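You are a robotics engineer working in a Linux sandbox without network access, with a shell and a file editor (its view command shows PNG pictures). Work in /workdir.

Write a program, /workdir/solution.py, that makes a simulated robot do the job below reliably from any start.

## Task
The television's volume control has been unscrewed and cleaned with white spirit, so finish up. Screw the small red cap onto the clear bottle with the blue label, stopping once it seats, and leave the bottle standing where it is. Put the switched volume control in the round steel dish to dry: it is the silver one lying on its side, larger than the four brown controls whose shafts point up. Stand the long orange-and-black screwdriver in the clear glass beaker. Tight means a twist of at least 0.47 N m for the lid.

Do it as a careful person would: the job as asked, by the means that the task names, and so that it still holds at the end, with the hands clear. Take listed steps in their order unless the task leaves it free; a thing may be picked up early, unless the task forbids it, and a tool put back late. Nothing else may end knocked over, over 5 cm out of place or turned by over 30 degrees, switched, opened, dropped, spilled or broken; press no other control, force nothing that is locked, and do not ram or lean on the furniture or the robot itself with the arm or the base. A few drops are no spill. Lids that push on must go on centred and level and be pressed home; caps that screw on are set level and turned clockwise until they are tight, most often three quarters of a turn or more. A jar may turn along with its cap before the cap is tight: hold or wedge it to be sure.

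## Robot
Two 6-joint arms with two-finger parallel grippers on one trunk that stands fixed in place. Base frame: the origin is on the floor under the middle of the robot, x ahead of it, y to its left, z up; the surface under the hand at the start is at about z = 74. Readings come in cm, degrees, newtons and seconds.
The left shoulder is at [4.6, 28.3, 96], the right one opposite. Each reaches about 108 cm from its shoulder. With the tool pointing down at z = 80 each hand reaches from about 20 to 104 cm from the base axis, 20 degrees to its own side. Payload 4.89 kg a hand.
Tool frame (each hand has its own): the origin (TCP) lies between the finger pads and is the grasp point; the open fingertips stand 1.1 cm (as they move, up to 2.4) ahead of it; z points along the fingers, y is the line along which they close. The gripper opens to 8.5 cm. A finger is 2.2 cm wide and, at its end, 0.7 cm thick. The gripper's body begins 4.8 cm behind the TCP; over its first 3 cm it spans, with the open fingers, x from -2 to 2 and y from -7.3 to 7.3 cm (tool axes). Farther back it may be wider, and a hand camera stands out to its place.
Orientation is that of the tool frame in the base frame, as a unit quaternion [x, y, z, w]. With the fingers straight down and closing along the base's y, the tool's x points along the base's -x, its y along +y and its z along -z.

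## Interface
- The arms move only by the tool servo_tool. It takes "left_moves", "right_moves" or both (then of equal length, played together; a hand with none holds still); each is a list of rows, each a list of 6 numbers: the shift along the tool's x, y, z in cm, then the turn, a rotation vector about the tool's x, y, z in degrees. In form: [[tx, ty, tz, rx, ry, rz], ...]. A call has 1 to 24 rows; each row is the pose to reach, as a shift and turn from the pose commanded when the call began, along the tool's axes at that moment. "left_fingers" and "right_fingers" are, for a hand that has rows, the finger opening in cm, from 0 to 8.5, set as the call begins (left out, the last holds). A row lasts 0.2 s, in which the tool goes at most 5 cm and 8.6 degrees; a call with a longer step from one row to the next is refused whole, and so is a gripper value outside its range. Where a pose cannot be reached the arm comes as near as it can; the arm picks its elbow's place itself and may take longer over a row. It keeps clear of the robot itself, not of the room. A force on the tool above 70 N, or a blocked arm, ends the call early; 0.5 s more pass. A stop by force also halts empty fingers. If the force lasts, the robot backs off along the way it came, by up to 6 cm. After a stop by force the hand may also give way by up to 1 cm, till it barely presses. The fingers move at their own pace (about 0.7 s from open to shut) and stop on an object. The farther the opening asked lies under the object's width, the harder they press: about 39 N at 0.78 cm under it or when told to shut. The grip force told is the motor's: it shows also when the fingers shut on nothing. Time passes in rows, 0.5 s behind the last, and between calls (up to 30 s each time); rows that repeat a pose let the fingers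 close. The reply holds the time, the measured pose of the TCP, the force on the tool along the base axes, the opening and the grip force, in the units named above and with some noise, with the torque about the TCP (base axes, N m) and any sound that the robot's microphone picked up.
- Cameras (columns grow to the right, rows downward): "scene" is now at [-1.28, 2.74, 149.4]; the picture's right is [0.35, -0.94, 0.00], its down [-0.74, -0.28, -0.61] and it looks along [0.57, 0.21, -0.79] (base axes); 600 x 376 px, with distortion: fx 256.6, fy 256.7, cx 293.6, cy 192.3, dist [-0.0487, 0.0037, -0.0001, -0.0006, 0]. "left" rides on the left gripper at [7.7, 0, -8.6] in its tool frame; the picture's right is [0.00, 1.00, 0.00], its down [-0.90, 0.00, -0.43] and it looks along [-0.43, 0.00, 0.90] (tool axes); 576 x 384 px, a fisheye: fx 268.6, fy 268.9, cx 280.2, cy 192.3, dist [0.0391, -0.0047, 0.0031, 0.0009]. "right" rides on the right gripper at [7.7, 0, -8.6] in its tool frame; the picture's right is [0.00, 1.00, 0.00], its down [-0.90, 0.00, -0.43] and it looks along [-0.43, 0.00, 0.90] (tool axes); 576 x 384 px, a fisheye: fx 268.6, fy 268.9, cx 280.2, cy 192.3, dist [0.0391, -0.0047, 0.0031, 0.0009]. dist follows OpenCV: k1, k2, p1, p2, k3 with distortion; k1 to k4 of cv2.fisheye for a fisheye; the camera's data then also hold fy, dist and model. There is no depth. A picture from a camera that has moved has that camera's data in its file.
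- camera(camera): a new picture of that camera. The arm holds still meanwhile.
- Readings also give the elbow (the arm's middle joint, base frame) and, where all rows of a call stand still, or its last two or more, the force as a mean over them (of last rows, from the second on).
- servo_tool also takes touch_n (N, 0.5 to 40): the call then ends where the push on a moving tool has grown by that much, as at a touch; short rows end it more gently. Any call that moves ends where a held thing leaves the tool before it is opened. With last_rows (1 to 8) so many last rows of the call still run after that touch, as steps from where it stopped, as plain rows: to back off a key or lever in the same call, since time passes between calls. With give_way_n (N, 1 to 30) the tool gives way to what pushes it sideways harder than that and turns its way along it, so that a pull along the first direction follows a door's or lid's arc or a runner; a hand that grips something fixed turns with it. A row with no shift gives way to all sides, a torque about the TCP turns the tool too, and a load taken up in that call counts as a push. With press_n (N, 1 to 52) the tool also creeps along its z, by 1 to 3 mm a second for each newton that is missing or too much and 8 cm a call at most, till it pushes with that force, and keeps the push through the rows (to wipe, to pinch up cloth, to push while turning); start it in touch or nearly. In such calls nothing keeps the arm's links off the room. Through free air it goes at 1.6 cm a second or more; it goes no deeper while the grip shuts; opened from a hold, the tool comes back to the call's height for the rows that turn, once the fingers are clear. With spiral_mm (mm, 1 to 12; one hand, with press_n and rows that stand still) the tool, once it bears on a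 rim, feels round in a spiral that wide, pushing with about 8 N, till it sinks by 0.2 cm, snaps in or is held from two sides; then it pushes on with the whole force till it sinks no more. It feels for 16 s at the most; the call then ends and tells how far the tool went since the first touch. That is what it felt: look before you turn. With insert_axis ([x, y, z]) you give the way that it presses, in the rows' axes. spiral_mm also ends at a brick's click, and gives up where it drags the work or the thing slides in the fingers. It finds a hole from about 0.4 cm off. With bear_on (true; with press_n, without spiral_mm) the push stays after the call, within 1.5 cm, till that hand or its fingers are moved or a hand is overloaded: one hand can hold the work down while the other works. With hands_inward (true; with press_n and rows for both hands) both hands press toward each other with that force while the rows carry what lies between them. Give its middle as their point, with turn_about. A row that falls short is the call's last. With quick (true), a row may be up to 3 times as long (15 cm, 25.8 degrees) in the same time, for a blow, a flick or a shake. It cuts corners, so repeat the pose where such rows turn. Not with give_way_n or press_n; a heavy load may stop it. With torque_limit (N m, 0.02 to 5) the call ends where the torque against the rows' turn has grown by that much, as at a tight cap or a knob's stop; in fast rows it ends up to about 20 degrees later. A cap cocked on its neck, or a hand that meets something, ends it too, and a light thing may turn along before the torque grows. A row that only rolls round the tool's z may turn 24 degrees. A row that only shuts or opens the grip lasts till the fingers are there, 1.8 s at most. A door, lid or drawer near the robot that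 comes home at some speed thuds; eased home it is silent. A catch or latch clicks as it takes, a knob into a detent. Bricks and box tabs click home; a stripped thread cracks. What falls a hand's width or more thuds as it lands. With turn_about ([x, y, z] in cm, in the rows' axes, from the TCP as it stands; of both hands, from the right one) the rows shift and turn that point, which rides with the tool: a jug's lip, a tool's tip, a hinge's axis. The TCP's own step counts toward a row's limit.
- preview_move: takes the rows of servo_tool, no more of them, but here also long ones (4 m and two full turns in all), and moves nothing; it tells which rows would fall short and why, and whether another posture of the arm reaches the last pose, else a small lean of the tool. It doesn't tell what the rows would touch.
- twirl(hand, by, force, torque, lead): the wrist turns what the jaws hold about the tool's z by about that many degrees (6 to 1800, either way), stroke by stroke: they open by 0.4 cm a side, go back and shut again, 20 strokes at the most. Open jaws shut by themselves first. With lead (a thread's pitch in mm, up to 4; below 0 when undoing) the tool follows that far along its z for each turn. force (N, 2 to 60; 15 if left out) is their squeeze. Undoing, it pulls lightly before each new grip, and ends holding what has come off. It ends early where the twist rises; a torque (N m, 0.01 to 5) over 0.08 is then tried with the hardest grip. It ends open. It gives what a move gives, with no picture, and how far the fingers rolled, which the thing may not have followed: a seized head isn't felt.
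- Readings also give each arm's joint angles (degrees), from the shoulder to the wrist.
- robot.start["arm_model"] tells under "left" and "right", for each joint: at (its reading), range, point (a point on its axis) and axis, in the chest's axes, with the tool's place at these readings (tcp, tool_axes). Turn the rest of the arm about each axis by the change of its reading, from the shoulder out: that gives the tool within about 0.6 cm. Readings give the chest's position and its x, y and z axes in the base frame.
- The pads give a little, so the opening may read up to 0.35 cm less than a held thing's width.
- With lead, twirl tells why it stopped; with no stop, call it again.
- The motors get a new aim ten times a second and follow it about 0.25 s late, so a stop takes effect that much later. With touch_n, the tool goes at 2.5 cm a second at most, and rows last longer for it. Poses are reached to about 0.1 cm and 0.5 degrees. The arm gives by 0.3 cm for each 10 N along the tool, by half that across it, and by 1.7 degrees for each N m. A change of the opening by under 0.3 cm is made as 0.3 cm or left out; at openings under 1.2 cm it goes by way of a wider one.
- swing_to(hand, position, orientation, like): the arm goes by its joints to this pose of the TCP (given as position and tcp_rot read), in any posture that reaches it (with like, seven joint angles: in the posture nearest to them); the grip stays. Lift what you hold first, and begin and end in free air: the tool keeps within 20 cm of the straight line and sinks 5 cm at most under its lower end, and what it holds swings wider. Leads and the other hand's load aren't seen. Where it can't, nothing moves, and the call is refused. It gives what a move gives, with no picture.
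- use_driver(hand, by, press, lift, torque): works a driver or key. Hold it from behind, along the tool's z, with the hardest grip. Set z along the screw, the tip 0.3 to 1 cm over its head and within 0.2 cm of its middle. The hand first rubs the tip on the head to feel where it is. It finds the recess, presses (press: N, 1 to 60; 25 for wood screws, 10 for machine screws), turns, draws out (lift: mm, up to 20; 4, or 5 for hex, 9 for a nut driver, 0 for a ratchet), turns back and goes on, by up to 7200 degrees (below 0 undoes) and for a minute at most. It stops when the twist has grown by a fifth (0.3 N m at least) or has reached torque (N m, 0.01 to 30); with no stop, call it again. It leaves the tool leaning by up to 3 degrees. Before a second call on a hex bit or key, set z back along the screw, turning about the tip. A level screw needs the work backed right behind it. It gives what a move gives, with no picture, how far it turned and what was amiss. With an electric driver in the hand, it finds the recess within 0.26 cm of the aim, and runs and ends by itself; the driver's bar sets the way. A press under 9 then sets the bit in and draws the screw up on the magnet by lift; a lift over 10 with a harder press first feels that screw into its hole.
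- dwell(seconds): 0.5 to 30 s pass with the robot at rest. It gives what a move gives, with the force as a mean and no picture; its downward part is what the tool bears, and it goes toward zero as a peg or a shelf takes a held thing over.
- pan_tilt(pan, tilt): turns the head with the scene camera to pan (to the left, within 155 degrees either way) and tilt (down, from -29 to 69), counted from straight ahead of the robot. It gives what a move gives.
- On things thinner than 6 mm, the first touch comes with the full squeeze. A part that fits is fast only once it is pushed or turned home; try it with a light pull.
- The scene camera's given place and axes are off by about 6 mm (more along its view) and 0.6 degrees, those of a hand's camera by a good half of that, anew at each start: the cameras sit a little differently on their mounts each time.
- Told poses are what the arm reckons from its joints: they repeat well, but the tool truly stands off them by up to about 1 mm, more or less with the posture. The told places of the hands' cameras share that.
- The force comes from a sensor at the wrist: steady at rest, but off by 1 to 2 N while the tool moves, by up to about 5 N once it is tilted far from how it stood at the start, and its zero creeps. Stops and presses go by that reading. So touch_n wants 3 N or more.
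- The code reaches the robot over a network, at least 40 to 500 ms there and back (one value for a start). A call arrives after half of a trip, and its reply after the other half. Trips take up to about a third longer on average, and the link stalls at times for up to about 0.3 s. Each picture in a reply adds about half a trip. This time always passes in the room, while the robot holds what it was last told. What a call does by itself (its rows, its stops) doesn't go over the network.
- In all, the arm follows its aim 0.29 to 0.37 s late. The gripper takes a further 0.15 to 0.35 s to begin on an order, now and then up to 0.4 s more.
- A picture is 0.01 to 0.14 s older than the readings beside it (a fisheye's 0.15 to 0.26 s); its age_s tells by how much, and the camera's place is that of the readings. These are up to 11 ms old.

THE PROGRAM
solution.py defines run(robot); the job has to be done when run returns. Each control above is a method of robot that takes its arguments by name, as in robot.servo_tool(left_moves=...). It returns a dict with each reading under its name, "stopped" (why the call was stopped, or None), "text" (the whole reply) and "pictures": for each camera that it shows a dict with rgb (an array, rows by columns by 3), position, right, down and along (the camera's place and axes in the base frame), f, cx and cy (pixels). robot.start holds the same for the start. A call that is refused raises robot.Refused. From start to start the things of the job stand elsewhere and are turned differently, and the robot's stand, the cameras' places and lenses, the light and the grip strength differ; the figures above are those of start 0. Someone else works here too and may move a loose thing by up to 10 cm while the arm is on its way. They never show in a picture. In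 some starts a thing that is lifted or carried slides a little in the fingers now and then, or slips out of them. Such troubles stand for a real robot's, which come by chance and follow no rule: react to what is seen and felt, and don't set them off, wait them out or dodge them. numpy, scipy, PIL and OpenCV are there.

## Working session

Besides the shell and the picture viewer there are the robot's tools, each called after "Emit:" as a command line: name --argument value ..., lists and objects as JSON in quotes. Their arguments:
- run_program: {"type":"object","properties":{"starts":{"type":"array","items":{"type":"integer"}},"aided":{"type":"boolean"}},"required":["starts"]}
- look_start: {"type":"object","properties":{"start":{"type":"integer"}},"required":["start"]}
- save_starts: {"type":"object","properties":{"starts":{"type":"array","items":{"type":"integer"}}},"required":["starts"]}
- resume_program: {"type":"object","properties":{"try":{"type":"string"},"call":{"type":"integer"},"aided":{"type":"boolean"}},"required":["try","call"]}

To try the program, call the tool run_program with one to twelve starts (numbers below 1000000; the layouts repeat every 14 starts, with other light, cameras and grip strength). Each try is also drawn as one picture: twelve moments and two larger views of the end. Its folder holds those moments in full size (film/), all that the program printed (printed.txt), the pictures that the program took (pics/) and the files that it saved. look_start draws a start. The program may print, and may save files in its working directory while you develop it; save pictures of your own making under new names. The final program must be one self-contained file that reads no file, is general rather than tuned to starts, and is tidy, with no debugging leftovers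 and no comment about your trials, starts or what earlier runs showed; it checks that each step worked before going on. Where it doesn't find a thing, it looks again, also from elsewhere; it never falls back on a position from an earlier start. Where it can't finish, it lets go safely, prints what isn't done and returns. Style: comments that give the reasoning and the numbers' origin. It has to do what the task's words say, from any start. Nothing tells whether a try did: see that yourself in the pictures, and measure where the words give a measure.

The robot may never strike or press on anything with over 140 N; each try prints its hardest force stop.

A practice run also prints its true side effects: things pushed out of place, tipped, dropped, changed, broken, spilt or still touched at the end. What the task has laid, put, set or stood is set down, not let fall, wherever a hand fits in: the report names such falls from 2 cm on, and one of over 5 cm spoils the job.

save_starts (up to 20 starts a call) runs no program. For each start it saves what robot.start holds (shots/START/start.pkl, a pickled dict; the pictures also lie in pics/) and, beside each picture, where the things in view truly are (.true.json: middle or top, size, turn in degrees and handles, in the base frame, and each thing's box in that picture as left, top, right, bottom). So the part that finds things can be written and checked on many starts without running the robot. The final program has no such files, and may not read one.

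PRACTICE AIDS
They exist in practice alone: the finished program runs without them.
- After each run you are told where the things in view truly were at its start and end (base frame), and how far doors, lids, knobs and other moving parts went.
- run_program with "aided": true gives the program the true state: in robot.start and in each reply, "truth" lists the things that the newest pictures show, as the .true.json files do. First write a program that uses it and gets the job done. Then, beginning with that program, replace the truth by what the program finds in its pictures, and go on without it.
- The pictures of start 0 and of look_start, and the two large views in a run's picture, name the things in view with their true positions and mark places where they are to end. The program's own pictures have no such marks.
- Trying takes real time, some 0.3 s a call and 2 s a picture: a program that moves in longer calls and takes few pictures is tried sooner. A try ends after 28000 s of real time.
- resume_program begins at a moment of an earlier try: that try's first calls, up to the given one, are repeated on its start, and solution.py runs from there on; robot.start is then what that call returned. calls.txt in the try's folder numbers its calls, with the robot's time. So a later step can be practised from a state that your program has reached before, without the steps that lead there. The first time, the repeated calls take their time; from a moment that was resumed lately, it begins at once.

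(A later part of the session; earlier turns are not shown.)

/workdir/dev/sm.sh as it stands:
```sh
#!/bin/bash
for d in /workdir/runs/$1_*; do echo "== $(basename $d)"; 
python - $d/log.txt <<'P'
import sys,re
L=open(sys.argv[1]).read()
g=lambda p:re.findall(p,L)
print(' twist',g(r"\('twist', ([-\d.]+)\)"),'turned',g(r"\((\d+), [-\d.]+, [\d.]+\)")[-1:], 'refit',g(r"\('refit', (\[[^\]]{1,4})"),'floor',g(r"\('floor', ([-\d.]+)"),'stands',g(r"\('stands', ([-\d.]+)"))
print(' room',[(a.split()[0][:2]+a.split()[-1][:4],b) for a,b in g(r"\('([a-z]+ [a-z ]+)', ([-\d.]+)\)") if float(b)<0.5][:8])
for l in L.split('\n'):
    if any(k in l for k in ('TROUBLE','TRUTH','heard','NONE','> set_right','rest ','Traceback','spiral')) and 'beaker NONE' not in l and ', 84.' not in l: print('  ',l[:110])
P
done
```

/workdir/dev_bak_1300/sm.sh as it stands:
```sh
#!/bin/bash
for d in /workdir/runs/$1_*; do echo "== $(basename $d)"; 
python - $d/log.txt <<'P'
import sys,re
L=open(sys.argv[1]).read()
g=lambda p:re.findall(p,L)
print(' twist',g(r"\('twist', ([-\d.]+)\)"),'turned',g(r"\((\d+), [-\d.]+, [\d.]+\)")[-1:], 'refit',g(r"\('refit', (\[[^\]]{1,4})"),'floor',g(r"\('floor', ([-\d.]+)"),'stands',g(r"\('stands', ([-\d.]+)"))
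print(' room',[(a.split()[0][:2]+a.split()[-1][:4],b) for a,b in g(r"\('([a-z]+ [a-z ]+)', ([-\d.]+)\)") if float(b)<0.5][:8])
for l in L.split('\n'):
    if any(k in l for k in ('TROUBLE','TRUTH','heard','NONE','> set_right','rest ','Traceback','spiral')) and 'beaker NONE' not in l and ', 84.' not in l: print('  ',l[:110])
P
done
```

```bash
cd /workdir/dev; ./sm.sh 032
```

```text
== 032_start56
 twist ['-0.04', '-0.01', '0.01', '0.56'] turned ['259'] refit ['[1.0', '[1.0', '[0.43'] floor ['-0.02'] stands ['0.65']
 room []
== 032_start59
 twist ['-0.01', '0.05', '0.03', '0.55'] turned ['267'] refit ['[1.0', '[1.0', '[0.54'] floor ['0.11'] stands ['0.76']
 room [('grcont', '-0.42')]
== 032_start70
 twist ['0.04', '0.04', '0.0', '0.72'] turned ['263'] refit ['[1.0', '[1.0', '[0.56'] floor ['-0.41'] stands ['0.41']
 room []
== 032_start71
 twist ['-0.04', '0.05', '0.03', '0.57'] turned ['263'] refit ['[1.0', '[1.0', '[0.49'] floor ['0.14'] stands ['0.76']
 room []
    294.8 TRUTH moved screwdriver [62.4, -7.6, 75.5] [53.4, -4.3, 75.5]
    294.8   find screwdriver NONE
== 032_start72
 twist ['0.04', '-0.0', '-0.01', '0.57'] turned ['266'] refit ['[1.0', '[1.0', '[0.62'] floor ['0.05'] stands ['0.81']
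 room [('grcont', '-1.76')]
== 032_start73
 twist ['0.0', '0.04', '0.05', '0.57'] turned ['265'] refit ['[1.0', '[1.0', '[0.62'] floor ['0.08'] stands ['0.73']
 room [('grcont', '-0.45')]
    309.8 TRUTH moved screwdriver [53.9, -15.7, 75.5] [54.6, -5.9, 75.5]
    329.5 TROUBLE the screwdriver slipped out of the fingers
    330.7 TROUBLE the right arm stopped: stopped in row 3 (right hand): the held thing left the tool; the command
== 032_start74
 twist ['0.03', '0.0', '0.01', '0.63'] turned ['265'] refit ['[1.0', '[1.0', '[0.57'] floor ['0.11'] stands ['0.76']
 room [('grcap', '-0.5'), ('grcont', '-1.71')]
== 032_start75
 twist ['0.02', '0.0', '0.03', '0.59'] turned ['264'] refit ['[1.0', '[1.0', '[0.6,', '[0.73'] floor ['-0.01', '0.04'] stands ['0.75']
 room []
    295.0   find dish NONE
== 032_start76
 twist ['0.01', '0.03', '-0.03', '0.52', '0.6'] turned ['268'] refit ['[1.0', '[1.0', '[0.81'] floor ['0.07'] stands ['0.78']
 room []
== 032_start77
 twist ['0.03', '0.03', '0.0', '0.7'] turned ['266'] refit ['[1.0', '[1.0', '[0.53'] floor ['0.09'] stands ['0.74']
 room []
    248.0 TRUTH moved control [79.8, 5.6, 75.2] [73.2, 6.2, 75.2]
    257.2   rest 0 [ 73.2   6.2  75.2 347.4   0. ] err [0.04 0.03 0.  ] 1 tilt 0
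    325.1 TROUBLE the screwdriver slipped out of the fingers
== 032_start78
 twist ['0.0', '0.02', '0.03', '0.55'] turned ['263'] refit ['[1.0', '[1.0', '[0.7,'] floor ['-0.16'] stands ['0.9']
 room []
    317.1 TRUTH moved screwdriver [63.5, -33.6, 75.5] [58.8, -29.8, 75.5]
== 032_start79
 twist ['0.01', '0.04', '0.01', '0.62'] turned ['264'] refit ['[1.0', '[1.0', '[0.45'] floor ['0.13'] stands ['0.8']
 room [('grcont', '0.31')]
    263.1 TROUBLE the control slipped out of the fingers
    338.8   rest 1 [ 79.4  25.   75.1 200.  174. ] err [-0.1   0.04  0.  ] 178 tilt 164
    364.8 > set_right
    419.5 TRUTH moved control [79.5, 25.0, 75.1] [63.2, 3.1, 75.2]
    434.0   rest 0 [ 63.1   3.2  75.2 161.8   0. ] err [-0.08  0.09  0.  ] -0 tilt 0
```

```bash
cd /workdir/dev; ls -la; cat build.sh; wc -l p_*.py
```

```text
total 456
drwxr-xr-x 2 agent agent  4096 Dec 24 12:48 .
drwxr-xr-x 9 agent agent  4096 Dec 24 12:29 ..
-rw-r--r-- 1 agent agent  3850 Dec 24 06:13 base.py
-rwxr-xr-x 1 agent agent   377 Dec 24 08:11 build.sh
-rw-r--r-- 1 agent agent  4327 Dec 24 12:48 d_log.py
-rw-r--r-- 1 agent agent  8545 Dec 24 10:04 e1.py
-rw-r--r-- 1 agent agent 18005 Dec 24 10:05 e2.py
-rw-r--r-- 1 agent agent  1113 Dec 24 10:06 e3.py
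-rw-r--r-- 1 agent agent  1722 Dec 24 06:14 explore.py
-rw-r--r-- 1 agent agent   457 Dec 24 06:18 explore2.py
-rw-r--r-- 1 agent agent  3501 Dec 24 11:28 ld.py
-rw-r--r-- 1 agent agent  5604 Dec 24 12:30 mc.py
-rw-r--r-- 1 agent agent   732 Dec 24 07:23 mont.py
-rw-r--r-- 1 agent agent 13354 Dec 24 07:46 old_find.py
-rw-r--r-- 1 agent agent 10684 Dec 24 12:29 p_arm.py
-rw-r--r-- 1 agent agent 15840 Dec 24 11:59 p_find.py
-rw-r--r-- 1 agent agent  5223 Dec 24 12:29 p_head.py
-rw-r--r-- 1 agent agent 34595 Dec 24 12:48 p_job.py
-rw-r--r-- 1 agent agent  8884 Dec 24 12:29 p_plan.py
-rw-r--r-- 1 agent agent 10006 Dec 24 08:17 p_view.py
-rw-r--r-- 1 agent agent   111 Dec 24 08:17 rep.py
-rwxr-xr-x 1 agent agent   703 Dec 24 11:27 sm.sh
-rw-r--r-- 1 agent agent  1159 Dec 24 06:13 t1.py
-rw-r--r-- 1 agent agent   169 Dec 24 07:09 t10.py
-rw-r--r-- 1 agent agent   958 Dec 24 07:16 t11.py
-rw-r--r-- 1 agent agent   305 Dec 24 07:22 t12.py
-rw-r--r-- 1 agent agent   833 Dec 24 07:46 t13.py
-rw-r--r-- 1 agent agent   731 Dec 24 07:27 t14.py
-rw-r--r-- 1 agent agent   132 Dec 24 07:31 t15.py
-rw-r--r-- 1 agent agent  1006 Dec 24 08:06 t16.py
-rw-r--r-- 1 agent agent  1230 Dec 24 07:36 t17.py
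-rw-r--r-- 1 agent agent   638 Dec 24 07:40 t18.py
-rw-r--r-- 1 agent agent  1264 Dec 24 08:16 t19.py
-rw-r--r-- 1 agent agent  1315 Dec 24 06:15 t2.py
-rw-r--r-- 1 agent agent   825 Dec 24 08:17 t20.py
-rw-r--r-- 1 agent agent   275 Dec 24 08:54 t21.py
-rw-r--r-- 1 agent agent   292 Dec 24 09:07 t22.py
-rw-r--r-- 1 agent agent  1457 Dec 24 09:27 t23.py
-rw-r--r-- 1 agent agent   681 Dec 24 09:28 t24.py
-rw-r--r-- 1 agent agent  1882 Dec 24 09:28 t25.py
-rw-r--r-- 1 agent agent   534 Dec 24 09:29 t26.py
-rw-r--r-- 1 agent agent   574 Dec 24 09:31 t27.py
-rw-r--r-- 1 agent agent  3318 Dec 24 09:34 t28.py
-rw-r--r-- 1 agent agent   531 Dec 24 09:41 t29.py
-rw-r--r-- 1 agent agent   339 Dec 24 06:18 t3.py
-rw-r--r-- 1 agent agent   634 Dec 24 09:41 t30.py
-rw-r--r-- 1 agent agent   606 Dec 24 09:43 t31.py
-rw-r--r-- 1 agent agent  1008 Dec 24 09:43 t32.py
-rw-r--r-- 1 agent agent   863 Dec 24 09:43 t33.py
-rw-r--r-- 1 agent agent   730 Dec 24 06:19 t4.py
-rw-r--r-- 1 agent agent  1062 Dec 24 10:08 t40.py
-rw-r--r-- 1 agent agent   643 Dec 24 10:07 t41.py
-rw-r--r-- 1 agent agent  1323 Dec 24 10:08 t42.py
-rw-r--r-- 1 agent agent  1108 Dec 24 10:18 t43.py
-rw-r--r-- 1 agent agent   526 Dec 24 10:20 t44.py
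-rw-r--r-- 1 agent agent   737 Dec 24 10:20 t45.py
-rw-r--r-- 1 agent agent   667 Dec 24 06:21 t5.py
-rw-r--r-- 1 agent agent   225 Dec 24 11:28 t50.py
-rw-r--r-- 1 agent agent   614 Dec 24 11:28 t51.py
-rw-r--r-- 1 agent agent   140 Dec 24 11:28 t52.py
-rw-r--r-- 1 agent agent   705 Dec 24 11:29 t53.py
-rw-r--r-- 1 agent agent   804 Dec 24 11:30 t54.py
-rw-r--r-- 1 agent agent   632 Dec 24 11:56 t55.py
-rw-r--r-- 1 agent agent   266 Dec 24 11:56 t56.py
-rw-r--r-- 1 agent agent   201 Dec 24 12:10 t57.py
-rw-r--r-- 1 agent agent   484 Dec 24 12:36 t58.py
-rw-r--r-- 1 agent agent   555 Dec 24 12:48 t59.py
-rw-r--r-- 1 agent agent  1512 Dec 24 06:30 t6.py
-rw-r--r-- 1 agent agent   590 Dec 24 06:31 t7.py
-rw-r--r-- 1 agent agent   973 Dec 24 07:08 t8.py
-rw-r--r-- 1 agent agent  2556 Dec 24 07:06 t9.py
-rw-r--r-- 1 agent agent 10755 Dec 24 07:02 x_all.py
-rw-r--r-- 1 agent agent  2782 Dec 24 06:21 x_cap.py
-rw-r--r-- 1 agent agent  1461 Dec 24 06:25 x_cap2.py
-rw-r--r-- 1 agent agent  1618 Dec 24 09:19 x_drop.py
-rw-r--r-- 1 agent agent  1460 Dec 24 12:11 x_fall.py
-rw-r--r-- 1 agent agent   969 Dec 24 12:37 x_force.py
-rw-r--r-- 1 agent agent  2722 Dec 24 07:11 x_g.py
-rw-r--r-- 1 agent agent   431 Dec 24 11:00 x_r.py
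-rw-r--r-- 1 agent agent   428 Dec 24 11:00 x_res.py
-rw-r--r-- 1 agent agent  1582 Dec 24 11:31 x_skew.py
-rw-r--r-- 1 agent agent   418 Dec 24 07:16 x_t.py
-rw-r--r-- 1 agent agent  1435 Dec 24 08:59 x_turn.py
#!/bin/bash
cd /workdir/dev
if [ "$1" = dev ]; then cat p_head.py p_arm.py p_view.py p_find.py p_plan.py p_job.py d_log.py $2 > ../solution.py
else cat p_head.py p_arm.py p_view.py p_find.py p_plan.py p_job.py | grep -v '^ *LOG\.append' > ../solution.py; fi
python -m pyflakes ../solution.py 2>/dev/null || python -c "import ast;ast.parse(open('/workdir/solution.py').read())"
  240 p_arm.py
  298 p_find.py
  124 p_head.py
  676 p_job.py
  170 p_plan.py
  208 p_view.py
 1716 total
```

```bash
cd /workdir/dev; cat p_head.py p_arm.py
```

```text
from collections import namedtuple
from functools import cached_property
from itertools import product

import cv2
import numpy as np
from scipy import ndimage
from scipy.optimize import least_squares
from scipy.spatial.distance import cdist
from scipy.spatial.transform import Rotation

# Lengths are in cm, angles in degrees, places in the base frame.
TABLE = 74.0
UP = np.array([0.0, 0.0, 1.0])

CAP_RADIUS, CAP_HEIGHT = 1.72, 2.2
BOTTLE_RADIUS, BOTTLE_TOP = 3.8, TABLE + 24.3
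DISH_RADIUS, DISH_TOP = 7.3, TABLE + 4.2
BEAKER_RADIUS, BEAKER_TOP = 3.45, TABLE + 9.3
RING_RADIUS, RING = 1.75, TABLE + 22.2
CAP_SEAT = TABLE + 22.5
DISH_FLOOR, BEAKER_FLOOR = TABLE + 1.4, TABLE + 0.3
HOVER = 10.5
STROKE, TIGHT = 70, 0.62
SLACK = 2.2
SHUT = 0.2
SURVEY = {"right": [(54, -28, 104, 0, -22), (68, -44, 108, 0, 0), (68, -12, 108, 0, 0), (90, -22, 108, 5, 10)],
          "left": [(56, 16, 104, 0, -22), (63, 29, 108, 0, 0), (80, 4, 108, -10, 0), (94, 20, 106, -10, 15)]}
DRIVER_TIP, DRIVER_SLOPE = 15.9, 4.3


class Trouble(Exception):
    """A step did not work out; the text says what was seen or felt."""


def unit(v):
    v = np.asarray(v, float)
    return v / np.maximum(np.linalg.norm(v, axis=-1, keepdims=True), 1e-9)


def level(heading):
    """The level unit vector with this heading."""
    a = np.radians(heading)
    return np.stack([np.cos(a), np.sin(a), np.zeros_like(a)], -1)


def bearing(v):
    return np.degrees(np.arctan2(v[..., 1], v[..., 0]))


def wrap(angle):
    return (angle + 180.0) % 360.0 - 180.0


def at_height(place, z):
    return np.array([place[0], place[1], z])


def apart(a, b):
    """Level distance between two places."""
    return float(np.hypot(a[0] - b[0], a[1] - b[1]))



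# ---------------------------------------------------------------- the things
# A thing's state is [x, y, z, yaw, pitch]: its middle and the direction of its own x axis.
# Its shape is a list of convex parts, each a cloud of points; sizes are from close pictures.

def lathe(profile, y=0.0):
    """A part that is round about the x axis, from its (x, radius) pairs."""
    return np.array([(x, y + r * c, r * s) for x, r in profile for c, s, _ in level(np.arange(0, 360, 12))])


# The cap's x runs from its mouth to its top.
CAP = [lathe([(-1.1, CAP_RADIUS), (0.85, CAP_RADIUS), (1.1, 1.5)])]
# The control's x runs along its shaft: two cans, bush and shaft, and beside them switch box and lug board.
CONTROL = [lathe([(-0.15, 1.2), (1.2, 1.2)], 0.6), lathe([(-1.55, 1.0), (-0.15, 1.0)], 0.6),
           lathe([(1.2, 0.42), (2.0, 0.42)], 0.6), lathe([(2.0, 0.32), (3.85, 0.32)], 0.6),
           np.array(list(product((-2.0, -0.1), (-0.95, -0.05), (-1.15, 0.75)))),
           np.array(list(product((0.85, 1.15), (-1.05, 0.25), (-0.9, 0.9))))]
# The lugs are too thin to show in an outline, but the fingers meet them.
LUGS = np.array([(-1.0, -1.8, 0), (1.0, -1.8, 0)])
# It lies on its flat side; after a fall it may lie upside down, on its back or on its round side.
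# For each: its pitch, the height of its middle, how it is tipped besides (a rotation vector in its
# own frame), and the change of pitch that sets it right (from the round side: onto its back).
Rest = namedtuple("Rest", "pitch height tipped turn")
RESTS = [Rest(0, 1.2, (0, 0, 0), 0), Rest(174, 1.1, (-16, 0, 0), -174),
         Rest(90, 1.95, (0, 0, 13), -90), Rest(0, 1.8, (-90, 0, 0), 90)]
# The screwdriver's x runs from the middle of its handle to its tip.
SCREWDRIVER = [lathe([(-4.6, 0.5), (-4.35, 1.1), (-3.8, 1.5), (-3, 1.63), (0, 1.6), (1.5, 1.52),
                      (2.5, 1.38), (3.4, 1.15)]),
               lathe([(3.4, 1.13), (4.9, 1.3), (5.4, 1.13), (5.8, 0.55)]),
               lathe([(5.8, 0.3), (10.5, 0.3), (15.2, 0.3), (DRIVER_TIP, 0.12)])]
SHAPES = {"cap": CAP, "control": CONTROL + [LUGS], "screwdriver": SCREWDRIVER}
# Balls [x, y, z, radius] that cover the things that get carried.
BALLS = {"cap": np.array([(0, 0, 0, 1.9)]), "control": np.array([(-0.3, 0, 0, 2.1), (2.8, 0.6, 0, 1.1)]),
         "screwdriver": np.array([(x, 0, 0, 1.7) for x in np.arange(-3, 4.6, 1.5)]
                                 + [(x, 0, 0, 0.6) for x in np.arange(6.5, DRIVER_TIP)])}
NO_LOAD = np.zeros((0, 4))


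def placed(points, state):
    """Points of a thing's own frame in the base frame."""
    pitch, side = np.radians(state[4]), level(state[3] + 90)
    along = level(state[3]) * np.cos(pitch) + UP * np.sin(pitch)
    return state[:3] + np.asarray(points, float) @ np.array([along, side, np.cross(along, side)])


def resting(name, place, yaw, pitch):
    """The state of a thing that rests on this place."""
    state = np.array([*place[:3], yaw, pitch], float)
    return raised(state, place[2] - placed(np.vstack(SHAPES[name]), state)[:, 2].min())


def span(name, state, place, heading):
    """From where to where, to the left of this place, a thing lies between fingers with this heading."""
    points = placed(np.vstack(SHAPES[name]), state) - place[:3]
    side = points[np.abs(points @ level(heading)) < 3] @ level(heading + 90)
    return np.array([side.min(), side.max()])


def width(name, state, grip):
    """How far apart the pads stop on a thing."""
    return np.ptp(span(name, state, grip, grip[3]))


# ---------------------------------------------------------------- the arms
# A pose is [x, y, z, heading, lean]. The fingers always close along a level
# line; they point down at lean 0 and swing up toward the heading as it grows.

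def pose_at(place, heading, lean):
    return np.array([*place, heading, lean], float)


def tool_axes(pose):
    """The tool's x, y and z as columns, for one pose or an array of them."""
    pose = np.asarray(pose, float)
    ahead, side = level(pose[..., 3]), level(pose[..., 3] + 90)
    lean = np.radians(pose[..., 4])[..., None]
    z = ahead * np.sin(lean) - UP * np.cos(lean)
    return np.stack([np.cross(side, z), side, z], -1)


def shifted(pose, by):
    return pose + np.array([*by, 0.0, 0.0])


def raised(pose, by):
    return shifted(pose, by * UP)


def backed(pose, distance):
    """The pose drawn back along its fingers."""
    return shifted(pose, -distance * tool_axes(pose)[:, 2])


def swung(pose, about, angle):
    """The pose turned anticlockwise about the upright line through a place."""
    arm = Rotation.from_rotvec(angle * UP, degrees=True).apply(pose[:3] - about[:3])
    return pose_at(about[:3] + arm, pose[3] + angle, pose[4])


def between(waypoints, step, turn=7.0):
    """The waypoints joined by straight rows, without the first pose."""
    rows = []
    for a, b in zip(waypoints[:-1], waypoints[1:]):
        d = b - a
        n = int(np.ceil(max(np.linalg.norm(d[:3]) / step, np.hypot(*d[3:]) / turn, 1)))
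        rows += [a + d * (i + 1) / n for i in range(n)]
    return np.array(rows)


def fingertip(gap):
    """How far the tips stand ahead of the TCP: 1.1 cm open, 2.4 cm shut."""
    return np.interp(gap, [0, 2, 3.5, 5, 6.5, 7.5, 8.5], [2.4, 2.4, 2.3, 2.1, 1.8, 1.5, 1.1])


def hand_balls(gap):
    """Balls [x, y, z, radius] in the tool frame that cover the hand and its camera."""
    tip, y = fingertip(gap), gap / 2
    balls = [(0, 0, -7, 2.6), (0, 0, -12, 4.2), (0, 0, -16, 4.2), (0, 0, -20, 4.2),
             (0, 0, -24, 4.6), (0, 0, -27.5, 4.4), (8.2, 0, -9.6, 2.1), (5.3, 0, -11, 1.6),
             (-4.6, 0, -9.9, 2.4)]
    for s in (1, -1):
        balls += [(x, s * (y + 0.4), tip - z, 0.55) for x in (-0.65, 0.65) for z in (0.5, 1.7, 2.9)]
        balls += [(0, s * (y + 1.4), tip - 4.8, 1.7), (0, s * (4.4 + 0.15 * gap), tip - 8.7, 2.0),
                  (0, s * 3.0, -7.5, 2.2)]
    return np.array(balls, float)


class Held:
    """A thing in the fingers: its state at one pose of the hand, from which the others follow."""

    def __init__(self, name, state, pose):
        self.name, self.state, self.pose, self.source = name, state, pose, pose

    @property
    def aligned(self):
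        """1 if the thing's x points along the hand's heading, -1 if against it."""
        return np.cos(np.radians(self.state[3] - self.pose[3]))

    def local(self, points):
        """Points of the thing's own frame in the tool frame."""
        return (placed(points, self.state) - self.pose[:3]) @ tool_axes(self.pose)

    @property
    def balls(self):
        return np.column_stack([self.local(BALLS[self.name][:, :3]), BALLS[self.name][:, 3]])

    def state_at(self, pose):
        heading, lean = (pose - self.pose)[3:]
        middle = pose[:3] + tool_axes(pose) @ self.local([0, 0, 0])
        return np.array([*middle, self.state[3] + heading, self.state[4] + self.aligned * lean])

    def pose_for(self, x, place, heading, pitch):
        """The hand's pose that gives the thing this pitch and puts the point x of its axis at that place."""
        pose = pose_at(place[:3], heading, self.pose[4] + np.sign(self.aligned) * (pitch - self.state[4]))
        return shifted(pose, -tool_axes(pose) @ self.local([x, 0, 0]))


class Arm:
    """One arm: where it is, what it can reach, and its moves."""

    def __init__(self, job, side):
        self.job, self.side = job, side
        self.held = self.mount = self.way_out = None
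        start = job.robot.start
        model = start["arm_model"][side]
        chest = np.array(start["chest axes"])
        self.base, _, _, elbow, wrist, on_link, _ = model["point"] @ chest + start["chest position"]
        across, along = model["axis"][1] @ chest, model["tool_axes"][2] @ chest
        tcp = model["tcp"] @ chest + start["chest position"]
        self.hand = (tcp - on_link) @ along
        centre = tcp - self.hand * along

        def flat(v):
            return np.linalg.norm(v - across * (v @ across))

        self.upper, self.fore = flat(elbow - self.base), flat(wrist - elbow)
        self.link, self.offset = flat(centre - wrist), (centre - self.base) @ across
        self.home = pose_at((45, np.sign(self.base[1]) * 32, TABLE + 38), 0, 0)

    @property
    def other(self):
        return self.job.left if self is self.job.right else self.job.right

    def read(self, name):
        return np.array(self.job.reading[f"{self.side}_{name}"], float)

    @property
    def gap(self):
        return float(self.read("finger_gap"))

    @property
    def load(self):
        return self.held.balls if self.held else NO_LOAD

    @property
    def frame(self):
        return self.read("position"), Rotation.from_quat(self.read("tcp_rot")).as_matrix()

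    @property
    def pose(self):
        place, axes = self.frame
        heading = bearing(axes[:, 1]) - 90
        lean = np.degrees(np.arctan2(axes[:, 2] @ level(heading), -axes[2, 2]))
        return self.unwound(pose_at(place, heading, lean))

    def facing(self, place):
        """The heading of the arm's plane when its wrist is over this place."""
        d = np.asarray(place)[..., :2] - self.base[:2]
        reach = np.maximum(np.linalg.norm(d, axis=-1), 20)
        return bearing(d) - np.degrees(np.arcsin(self.offset / reach))

    def unwound(self, pose):
        """The same pose with the heading that the last joint reaches without a full turn."""
        middle = self.facing(pose[:3] - self.hand * tool_axes(pose)[:, 2])
        return pose_at(pose[:3], middle + wrap(pose[3] - middle), pose[4])

    def solve(self, poses, gap, load):
        """Closed-form posture (elbow up) for each pose: whether it is comfortably
        within reach, and balls that cover load, hand, wrist and forearm."""
        poses = np.atleast_2d(poses)
        axes = tool_axes(poses)
        x, z = axes[..., 0], axes[..., 2]
        centre = poses[:, :3] - self.hand * z
        plane = self.facing(centre)
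        ahead, across = level(plane), level(plane + 90)
        link = unit(np.cross(z, across))
        wrist = centre - self.link * link - self.offset * across
        out, up = ((wrist - self.base) * ahead).sum(1), wrist[:, 2] - self.base[2]
        span = np.hypot(out, up)
        cos_bend = (span ** 2 - self.upper ** 2 - self.fore ** 2) / (2 * self.upper * self.fore)
        bend = np.arccos(np.clip(cos_bend, -1, 1))
        rise = np.arctan2(up, out) + np.arctan2(self.fore * np.sin(bend),
                                                self.upper + self.fore * np.cos(bend))
        elbow = self.base + self.upper * (ahead * np.cos(rise)[:, None] + UP * np.sin(rise)[:, None])
        roll = np.degrees(np.arccos(np.clip(-(x * link).sum(1), -1, 1)))
        # Stay off the stretched and the folded elbow, the wrist's singularity
        # and the last joint's stop at 175 degrees.
        good = ((bend > np.radians(12)) & (bend < np.radians(150)) & (roll < 168)
                & (np.abs((z * across).sum(1)) < 0.9))
        local = np.vstack([hand_balls(gap), load])
        links = ([(centre - t * self.link * link, 4.6) for t in (0.5, 1.0, 1.15)]
                 + [(wrist + t * self.offset * across, 4.8) for t in (0.5, 0.0, -0.2)]
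                 + [(wrist + t * (elbow - wrist), 5.0) for t in np.linspace(0.15, 1, 6)])
        places = np.concatenate([poses[:, None, :3] + np.einsum("nij,kj->nki", axes, local[:, :3]),
                                 np.stack([place for place, _ in links], 1)], 1)
        return good, places, np.append(local[:, 3], [radius for _, radius in links])

    def send(self, rows, fingers=None, **options):
        """One servo call; the rows are relative to the tool."""
        if fingers is not None:
            options[f"{self.side}_fingers"] = float(np.clip(fingers, 0, 8.5))
        options[f"{self.side}_moves"] = np.round(rows, 3).tolist()
        self.job.reading = self.job.robot.servo_tool(**options)
        return self.job.reading["stopped"]

    def follow(self, poses, **options):
        """Goes through the poses. Tells whether a touch or twist that was asked for ended
        the move; any other stop, and a thing lost from the fingers, is a trouble."""
        for first in range(0, len(poses), 24):
            part = np.array(poses[first:first + 24])
            place, axes = self.frame
            turns = Rotation.from_matrix(axes.T @ tool_axes(part)).as_rotvec(degrees=True)
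            stopped = self.send(np.hstack([(part[:, :3] - place) @ axes, turns]), **options)
            if self.held and self.gap < SHUT:
                raise Trouble(f"the {self.held.name} slipped out of the fingers")
            if stopped and "asked" in stopped:
                return True
            if stopped:
                raise Trouble(f"the {self.side} arm stopped: {stopped}")
            if np.linalg.norm(self.frame[0] - part[-1, :3]) > 2:
                raise Trouble(f"the {self.side} arm fell short of its goal")
        return False

    def line(self, goal, step=1.5, **options):
        return self.follow(between([self.pose, self.unwound(goal)], step), **options)

    def align(self, goal):
        """A straight move, corrected till the hand is within half a millimetre."""
        for _ in range(3):
            self.line(goal)
            if np.linalg.norm(self.pose[:3] - goal[:3]) < 0.05:
                break

    def enter(self, goal, step=1.0, touch_n=6):
        """Goes in among the things, feeling its way, and notes the way back. Tells whether it touched."""
        self.way_out = self.pose if self.way_out is None else self.way_out
        return self.line(goal, step, touch_n=touch_n)

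    def leave(self):
        if self.way_out is not None:
            goal, self.way_out = self.way_out, None
            self.line(goal)

    def fingers(self, gap):
        self.send(np.zeros((4, 6)), fingers=gap)

    def picture(self):
        # A picture is up to 0.26 s older than its readings, so the hand rests first.
        self.job.reading = self.job.robot.dwell(seconds=0.5)
        picture = self.job.robot.camera(camera=self.side)["pictures"][self.side]
        return View(picture, self.frame, self.gap, np.zeros(6) if self.mount is None else self.mount)
```

```bash
cd /workdir/dev; cat p_job.py | sed -n 1,345p
```

```text
# ---------------------------------------------------------------- the job

def on_cap(foot, heading, lean):
    """The pose that grips an upright cap with the fingertips just short of its lower edge."""
    return pose_at(foot[:3] + 2.75 * UP - 0.3 * level(heading), heading, lean)


class Job:
    def __init__(self, robot):
        self.robot, self.reading = robot, robot.start
        self.left, self.right = Arm(self, "left"), Arm(self, "right")
        self.bench, self.places, self.done = None, {}, set()
        self.surveys, self.in_doubt = 0, True
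        # How the control rests, and whether it has been handled since that was seen.
        self.rest, self.handled = RESTS[0], False

    # ------------------------------------------------ moving and looking

    def travel(self, arm, goal, **options):
        way = Room(arm).route(arm.pose, arm.unwound(goal))
        if way is None:
            raise Trouble(f"the {arm.side} arm has no clear way")
        arm.follow(between(way, *((2.5, 5.0) if arm.held else (4.5, 7.4))), **options)
        arm.way_out = None

    def park(self, arm):
        if np.abs(arm.pose - arm.home).max() > 2:
            self.travel(arm, arm.home)

    @property
    def rests(self):
        return RESTS if self.handled else [self.rest]

    def last_seen(self, name):
        if name not in self.places:
            raise Trouble(f"the {name} has not been seen")
        return self.places[name]

    def floor(self, place):
        """The spot of the bench or the dish under this place."""
        in_dish = "dish" in self.places and apart(place, self.places["dish"]) < DISH_RADIUS
        return at_height(place, DISH_FLOOR if in_dish else TABLE)

    def find(self, name, views, sheet):
        """Looks for a thing in these pictures, and notes its state if it is there."""
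        sheet.allowed = self.bench.holds(sheet.xy, -2)
        if name == "control":
            others = {other: state for other, state in self.places.items() if other != name}
            sheet.allowed &= ~covered(sheet.xy, others, 0.5) & (self.bench.sheet.pick(self.bench.height, sheet.xy) < 1)
            likely = [(self.floor(self.places[at]), reach) for at, reach in (("control", 1.2), ("dish", 4.2))
                      if at in self.places]
            state = find_control(views, sheet, self.rests, likely)
        else:
            state = FINDERS[name](views, sheet)
        if state is not None:
            self.places[name] = state
        return state

    def spot(self, name, view):
        """Looks as far from a thing's last place as somebody may have moved it."""
        state = self.find(name, [view], Sheet(self.places[name], 18, 0.1))
        if state is None and name == "screwdriver":
            # Its butt may be out of the picture. The rest of its outline matches
            # by 0.65 or more where it lies, and by 0.25 at most where it doesn't.
            fit, _ = fit_shape([view], SCREWDRIVER, self.places[name], (0.5, 0.5, 0, 3, 0))
            if edge_match([view], SCREWDRIVER, fit)[0] > 0.5:
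                state = self.places[name] = fit
        return state

    def survey(self):
        """Both hands photograph the whole bench from above; each new survey from other places."""
        if not self.in_doubt:
            return
        views, sideways = [], (0, -1, 1)[self.surveys % 3]
        for arm in (self.right, self.left):
            self.park(arm.other)
            taken = []
            for pose in SURVEY[arm.side] + np.array([-3 * abs(sideways), 6 * sideways, 0, 20 * sideways, 0]):
                if Room(arm, gap=8.5).clearance(pose)[0] > 1:
                    self.travel(arm, pose, fingers=8.5)
                    taken.append(arm.picture())
            if arm.mount is None:
                arm.mount, _ = calibrate(taken)
            views += [View(view.picture, view.frame, view.gap, arm.mount) for view in taken]
        self.surveys += 1
        self.handled |= self.rest is not RESTS[0]
        self.bench = self.bench or Bench(views)
        sheet = Sheet((82, -8), (44, 62), 0.2)
        for name in FINDERS:
            if name not in self.done:
                self.find(name, views, sheet)
        self.bench.leave_out(self.places)
        if "control" not in self.done and (self.surveys == 1 or self.find("control", views, sheet) is None):
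            self.single_out_control(views, sheet)
        self.park(self.left)
        self.in_doubt = False

    def single_out_control(self, views, sheet):
        """Takes a close look at the likeliest lumps. From then on all others count as clutter."""
        sheet.allowed = self.bench.holds(sheet.xy) & ~covered(sheet.xy, self.places, 0.5)
        seen = []
        for _, state in rank_controls(views, sheet, self.rests)[:3]:
            for pose in self.viewpoints(self.left, state, 23, (0, 15, 30, 45))[:1]:
                self.travel(self.left, pose)
                near = Sheet(state, 14, 0.1)
                near.allowed = ~covered(near.xy, self.places, 0.5)
                ranked = rank_controls([self.left.picture()], near, self.rests)
                seen += [(worth, close, state) for worth, close in ranked]
            if any(worth > 1.5 * CONTROL_WORTH for worth, _, _ in seen):
                break
        worth, close, state = max(seen, key=lambda one: one[0], default=(0, None, None))
        if worth > CONTROL_WORTH:
            self.places["control"] = close
            self.bench.leave_out({"control": state})
            self.bench.leave_out(self.places)

    def viewpoints(self, arm, target, distance, tilts, headings=None, without=(), other_poses=None):
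        """Poses with a free line of sight to the target, the best first, their cameras well apart.
        The target is put 15 degrees off the middle of the picture, away from the fingers."""
        camera, sight = np.array([7.7, 0, -8.6]), np.array([-np.sin(np.radians(10)), 0, np.cos(np.radians(10))])
        line = np.array([(*(camera + t * sight), 1.0) for t in np.arange(6, distance - 7, 3)])
        if headings is None:
            headings = arm.facing(target) + np.array(sorted(range(-150, 151, 25), key=abs))
        options = list(product(enumerate(headings), enumerate(tilts)))
        poses = np.array([pose_at(target[:3], heading, tilt - 10) for (_, heading), (_, tilt) in options])
        poses[:, :3] -= tool_axes(poses) @ (camera + distance * sight)
        free = Room(arm, without, 8.5, line, other_poses).clearance(poses)
        worth = np.minimum(free, 5) - np.array([0.1 * i + 0.4 * j for (i, _), (j, _) in options])
        chosen, cameras = [], poses[:, :3] + tool_axes(poses) @ camera
        for i in np.argsort(-worth):
            if free[i] > 1 and all(np.linalg.norm(cameras[i] - cameras[j]) > 12 for j in chosen):
                chosen.append(i)
        return list(poses[chosen])

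    def locate(self, name, arm):
        """Looks for a thing near its last place, from up to three sides."""
        state = self.last_seen(name)
        target = at_height(state, min(state[2], TABLE + 17))
        tilts = (35, 50) if name == "bottle" else (10, 25, 40, 55)
        for pose in self.viewpoints(arm, target, 30, tilts, without=[name])[:3]:
            self.travel(arm, pose, fingers=8.5)
            if self.spot(name, arm.picture()) is not None:
                return
        raise Trouble(f"the {name} is not where it was")

    # ------------------------------------------------ picking up and setting down

    def pinch(self, name, state, heading, lean, x=0):
        """The pose whose pads shut evenly on a low thing at the point x of its axis, about
        1 cm behind their tips, and with their lowest corners 0.25 cm above what it lies on."""
        place = self.floor(placed([x, 0, 0], state))
        sides = span(name, state, place, heading)
        middle, tip, a = place + sides.mean() * level(heading + 90), fingertip(np.ptp(sides)), np.radians(lean)
        up = 0.25 + tip * np.cos(a) + 1.1 * abs(np.sin(a))
        return pose_at(middle + up * UP - (tip - 1.05) * np.sin(a) * level(heading), heading, lean)

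    def pinches(self, name, state, turns, x=0):
        """Grips for either hand, with their drawbacks. `turns` gives the
        headings that will do, counted from the thing's yaw, and a drawback for each."""
        for arm, turn, lean in product((self.left, self.right), turns, range(-50, 51, 10)):
            grip = arm.unwound(self.pinch(name, state, state[3] + turn, lean, x))
            far_side = state[1] * arm.base[1] < 0
            yield turns[turn] + 0.02 * abs(lean) + 0.002 * abs(grip[3]) + 0.3 * far_side, (arm, grip)

    def grip_room(self, name, arm, grip):
        """The clearance on the way down to a grip, once the other arm is parked."""
        gap = width(name, self.places[name], grip) + SLACK
        return Room(arm, [name], gap, other_poses=arm.other.home).along([grip, raised(grip, HOVER)])

    def pick_up(self, name, plan):
        """plan() gives arm and grip. The hand looks from above the grip, and
        goes down only when the thing is still where the plan has it."""
        for _ in range(5):
            arm, grip = plan()
            planned = self.places[name]
            self.park(arm.other)
            self.travel(arm, raised(grip, HOVER), fingers=width(name, planned, grip) + SLACK)
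            view = arm.picture()
            if "beaker" in self.places and apart(self.places["beaker"], grip) < 25:
                self.spot("beaker", view)
            state = self.spot(name, view)
            if state is None:
                self.locate(name, arm)
                continue
            turn = wrap(state[3] - planned[3])
            if name == "cap":
                # On end it has no yaw, and on its side it is gripped alike whichever way its mouth points.
                turn = 0 if state[4] else wrap(2 * turn) / 2
            grip = shifted(swung(grip, planned, turn), state[:3] - planned[:3])
            if (apart(state, planned) > 2 or abs(turn) > 20 or state[4] != planned[4]
                    or self.grip_room(name, arm, grip) < -0.4):
                continue
            arm.line(raised(grip, HOVER))
            if not arm.enter(grip) or arm.pose[2] < grip[2] + 0.4:
                self.grasp(arm, name)
            if arm.held:
                self.draw_in(arm)
            arm.leave()
            if arm.held:
                return arm
        raise Trouble(f"the {name} could not be gripped")

    def draw_in(self, arm):
        """A round thing that falls may roll on by 15 cm. So one that lies near the front
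        edge is first brought farther onto the bench, close above it, and lifted there."""
        safe, low, room = self.bench.front + 18, raised(arm.pose, 2.5), Room(arm)
        options = [(0.25 * max(safe - low[0] - x, 0) + 0.03 * np.hypot(x, y) + 0.005 * abs(turn),
                    low + (x, y, 0, turn, 0)) for x, y, turn in product(range(0, 17, 4), range(-12, 13, 6), (0, -30, 30))]
        goal = best_of(options, lambda goal: room.along([low, goal, raised(goal, 8)])) if low[0] < safe else None
        if goal is not None:
            arm.line(low)
            arm.line(goal, 1.0, touch_n=6)
            arm.way_out = raised(arm.pose, HOVER - 2.5)

    def grasp(self, arm, name):
        """Shuts the fingers, and opens them again unless they stop at the thing's width."""
        expected = width(name, self.places[name], arm.pose)
        self.handled |= name == "control"
        arm.fingers(0)
        # The control's shaft and lugs may pass beside the pads; its cans alone are 2.4 cm thick.
        least = 2.1 if name == "control" else expected - 0.45
        if max(least, SHUT) < arm.gap < expected + 0.45:
            arm.held = Held(name, self.places.pop(name), arm.pose)
        else:
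            arm.fingers(expected + SLACK)

    def lower(self, arm, pose):
        """Lowers the load toward a pose till it touches; gives the height above that pose."""
        if not arm.enter(raised(pose, 1.2), touch_n=5):
            arm.enter(raised(pose, -2), 0.25, 3)
        return arm.pose[2] - pose[2]

    def release(self, arm):
        """Opens the fingers just clear of the load; gives the state in which it is left."""
        held, arm.held = arm.held, None
        self.places[held.name] = held.state_at(arm.pose)
        arm.fingers(arm.gap + 1.7)
        return self.places[held.name]

    def free_spot(self, arm):
        """A bare place near the middle of the bench, and a heading at which the hand can rock to and fro over it."""
        middle = (self.bench.front + 20, 0)
        grid = Sheet(middle, (15, 36), 3).at(TABLE).reshape(-1, 3)
        bare = self.bench.holds(grid, 10) & (self.bench.distance(grid) > 5) & ~covered(grid, self.places, 6)
        options = [(0.02 * apart(place, middle) + 0.005 * abs(turn), (place, arm.facing(place) + turn))
                   for place in grid[bare] for turn in range(-90, 91, 30)]
        held, loaded, empty = arm.held, Room(arm), Room(arm, gap=3.5 + SLACK, load=NO_LOAD)

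        def clearance(spot):
            place, heading = spot
            rocking = [pose_at(place + up * UP, heading, lean)
                       for up, lean in ((HOVER + 3, 45), (3, 45), (3, -45), (HOVER + 3, -45))]
            down = [held.pose_for(0, place + up * UP, heading, held.state[4]) for up in (4, HOVER + 2)]
            return min(empty.along(rocking), loaded.along(down))

        return choose(options, clearance, f"set the {held.name} down")

    def set_right(self, arm, turn):
        """Sets the load down on a free spot, and there changes its pitch by that turn. The hand
        can lean 45 degrees either way over the bench, so it takes a new grip for each quarter turn."""
        name, (place, heading) = arm.held.name, self.free_spot(arm)
        # Held askew it cannot be turned, but on the free spot there is room for a better grip.
        quarters = round(abs(turn) / 90) if abs(arm.held.aligned) > 0.95 else 0
        lean = -45 * np.sign(turn * arm.held.aligned)
        for quarter, pitch in enumerate(arm.held.state[4] + np.linspace(0, turn, quarters + 1)):
            rest = resting(name, place, 0, pitch)
            if quarter:
                # After the turn the pads' reach along the bench has become their reach
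                # downward: it has to be such that the thing lands before the fingertips.
                grip = self.pinch(name, self.places[name], heading, lean)
                grip[:2] = (self.places[name][:3] - np.sign(lean) * (grip[2] - rest[2]) * level(heading))[:2]
                arm.follow(between([arm.pose, raised(arm.pose, 0.6), arm.unwound(raised(grip, 0.6))], 0.5))
                arm.line(grip)
                self.grasp(arm, name)
                if not arm.held:
                    break
                arm.line(raised(arm.pose, 2.5))
            down = arm.unwound(arm.held.pose_for(0, rest, heading, pitch))
            if not quarter:
                self.travel(arm, raised(down, HOVER))
            arm.line(raised(down, 2.5))
            self.lower(arm, down)
            left = self.release(arm)
            self.places[name] = resting(name, self.floor(left), left[3], pitch)
            arm.way_out = raised(arm.pose, HOVER)
        arm.leave()

    def refit(self, arm, views, shape, spread, image):
        """Measures anew how the load sits in the fingers, since it may have slid."""
        guess = arm.held.state_at(arm.pose)
        fits = []
        for along, pitch in product((0, -0.8, 0.8), (0, -10, 10)):
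            fits.append(fit_shape(views, shape, [*placed([along, 0, 0], guess), guess[3], guess[4] + pitch],
                                  spread, image))
            if fits[0][1] > 0.9:
                break
        state, share = max(fits, key=lambda fit: fit[1])
        LOG.append(("refit", [round(f[1], 2) for f in fits]))
        if share < 0.3:
            raise Trouble(f"the {arm.held.name} does not sit in the fingers as it should")
        arm.held.state, arm.held.pose = state, arm.pose

    def let_go(self):
        """Puts back what the hands still hold, and takes them out of the way."""
        for arm in (self.right, self.left):
            if arm.gap < SHUT:
                arm.held = None
            elif not arm.held and arm.way_out is not None:
                arm.fingers(arm.gap + 1.7)
            arm.leave()
        for arm in sorted((self.right, self.left), key=lambda arm: arm.held is not None):
            if arm.held:
                self.travel(arm, raised(arm.held.source, HOVER))
                self.lower(arm, arm.held.source)
                self.release(arm)
                arm.leave()
            self.park(arm)

    # ------------------------------------------------ the cap

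    def cap_bottle(self):
        lean = self.stroke_lean()
        for _ in range(4):
            arm = self.pick_up("cap", lambda: self.plan_cap_grip(lean))
            cap = arm.held.state
            if cap[4]:
                cap[3] = arm.held.pose[3]
            if arm is self.right and cap[4] == 90 and abs(arm.held.pose[4] - lean) < 2:
                self.hold_bottle()
                self.set_cap()
                return self.tighten(lean)
            self.set_right(arm, 90 - cap[4])
        raise Trouble("the cap does not stay upright")

    def stroke(self, lean):
        """The grips at the start and at the end of one clockwise stroke on the seated cap."""
        foot = at_height(self.last_seen("bottle"), CAP_SEAT + 0.15)
        return [on_cap(foot, self.right.facing(foot) + side * STROKE / 2, lean) for side in (1, -1)]

    def stroke_lean(self):
        """The bottle's top is too far and too high for fingers that point straight down."""
        room = Room(self.right, ["bottle"], 2 * CAP_RADIUS + SLACK)
```

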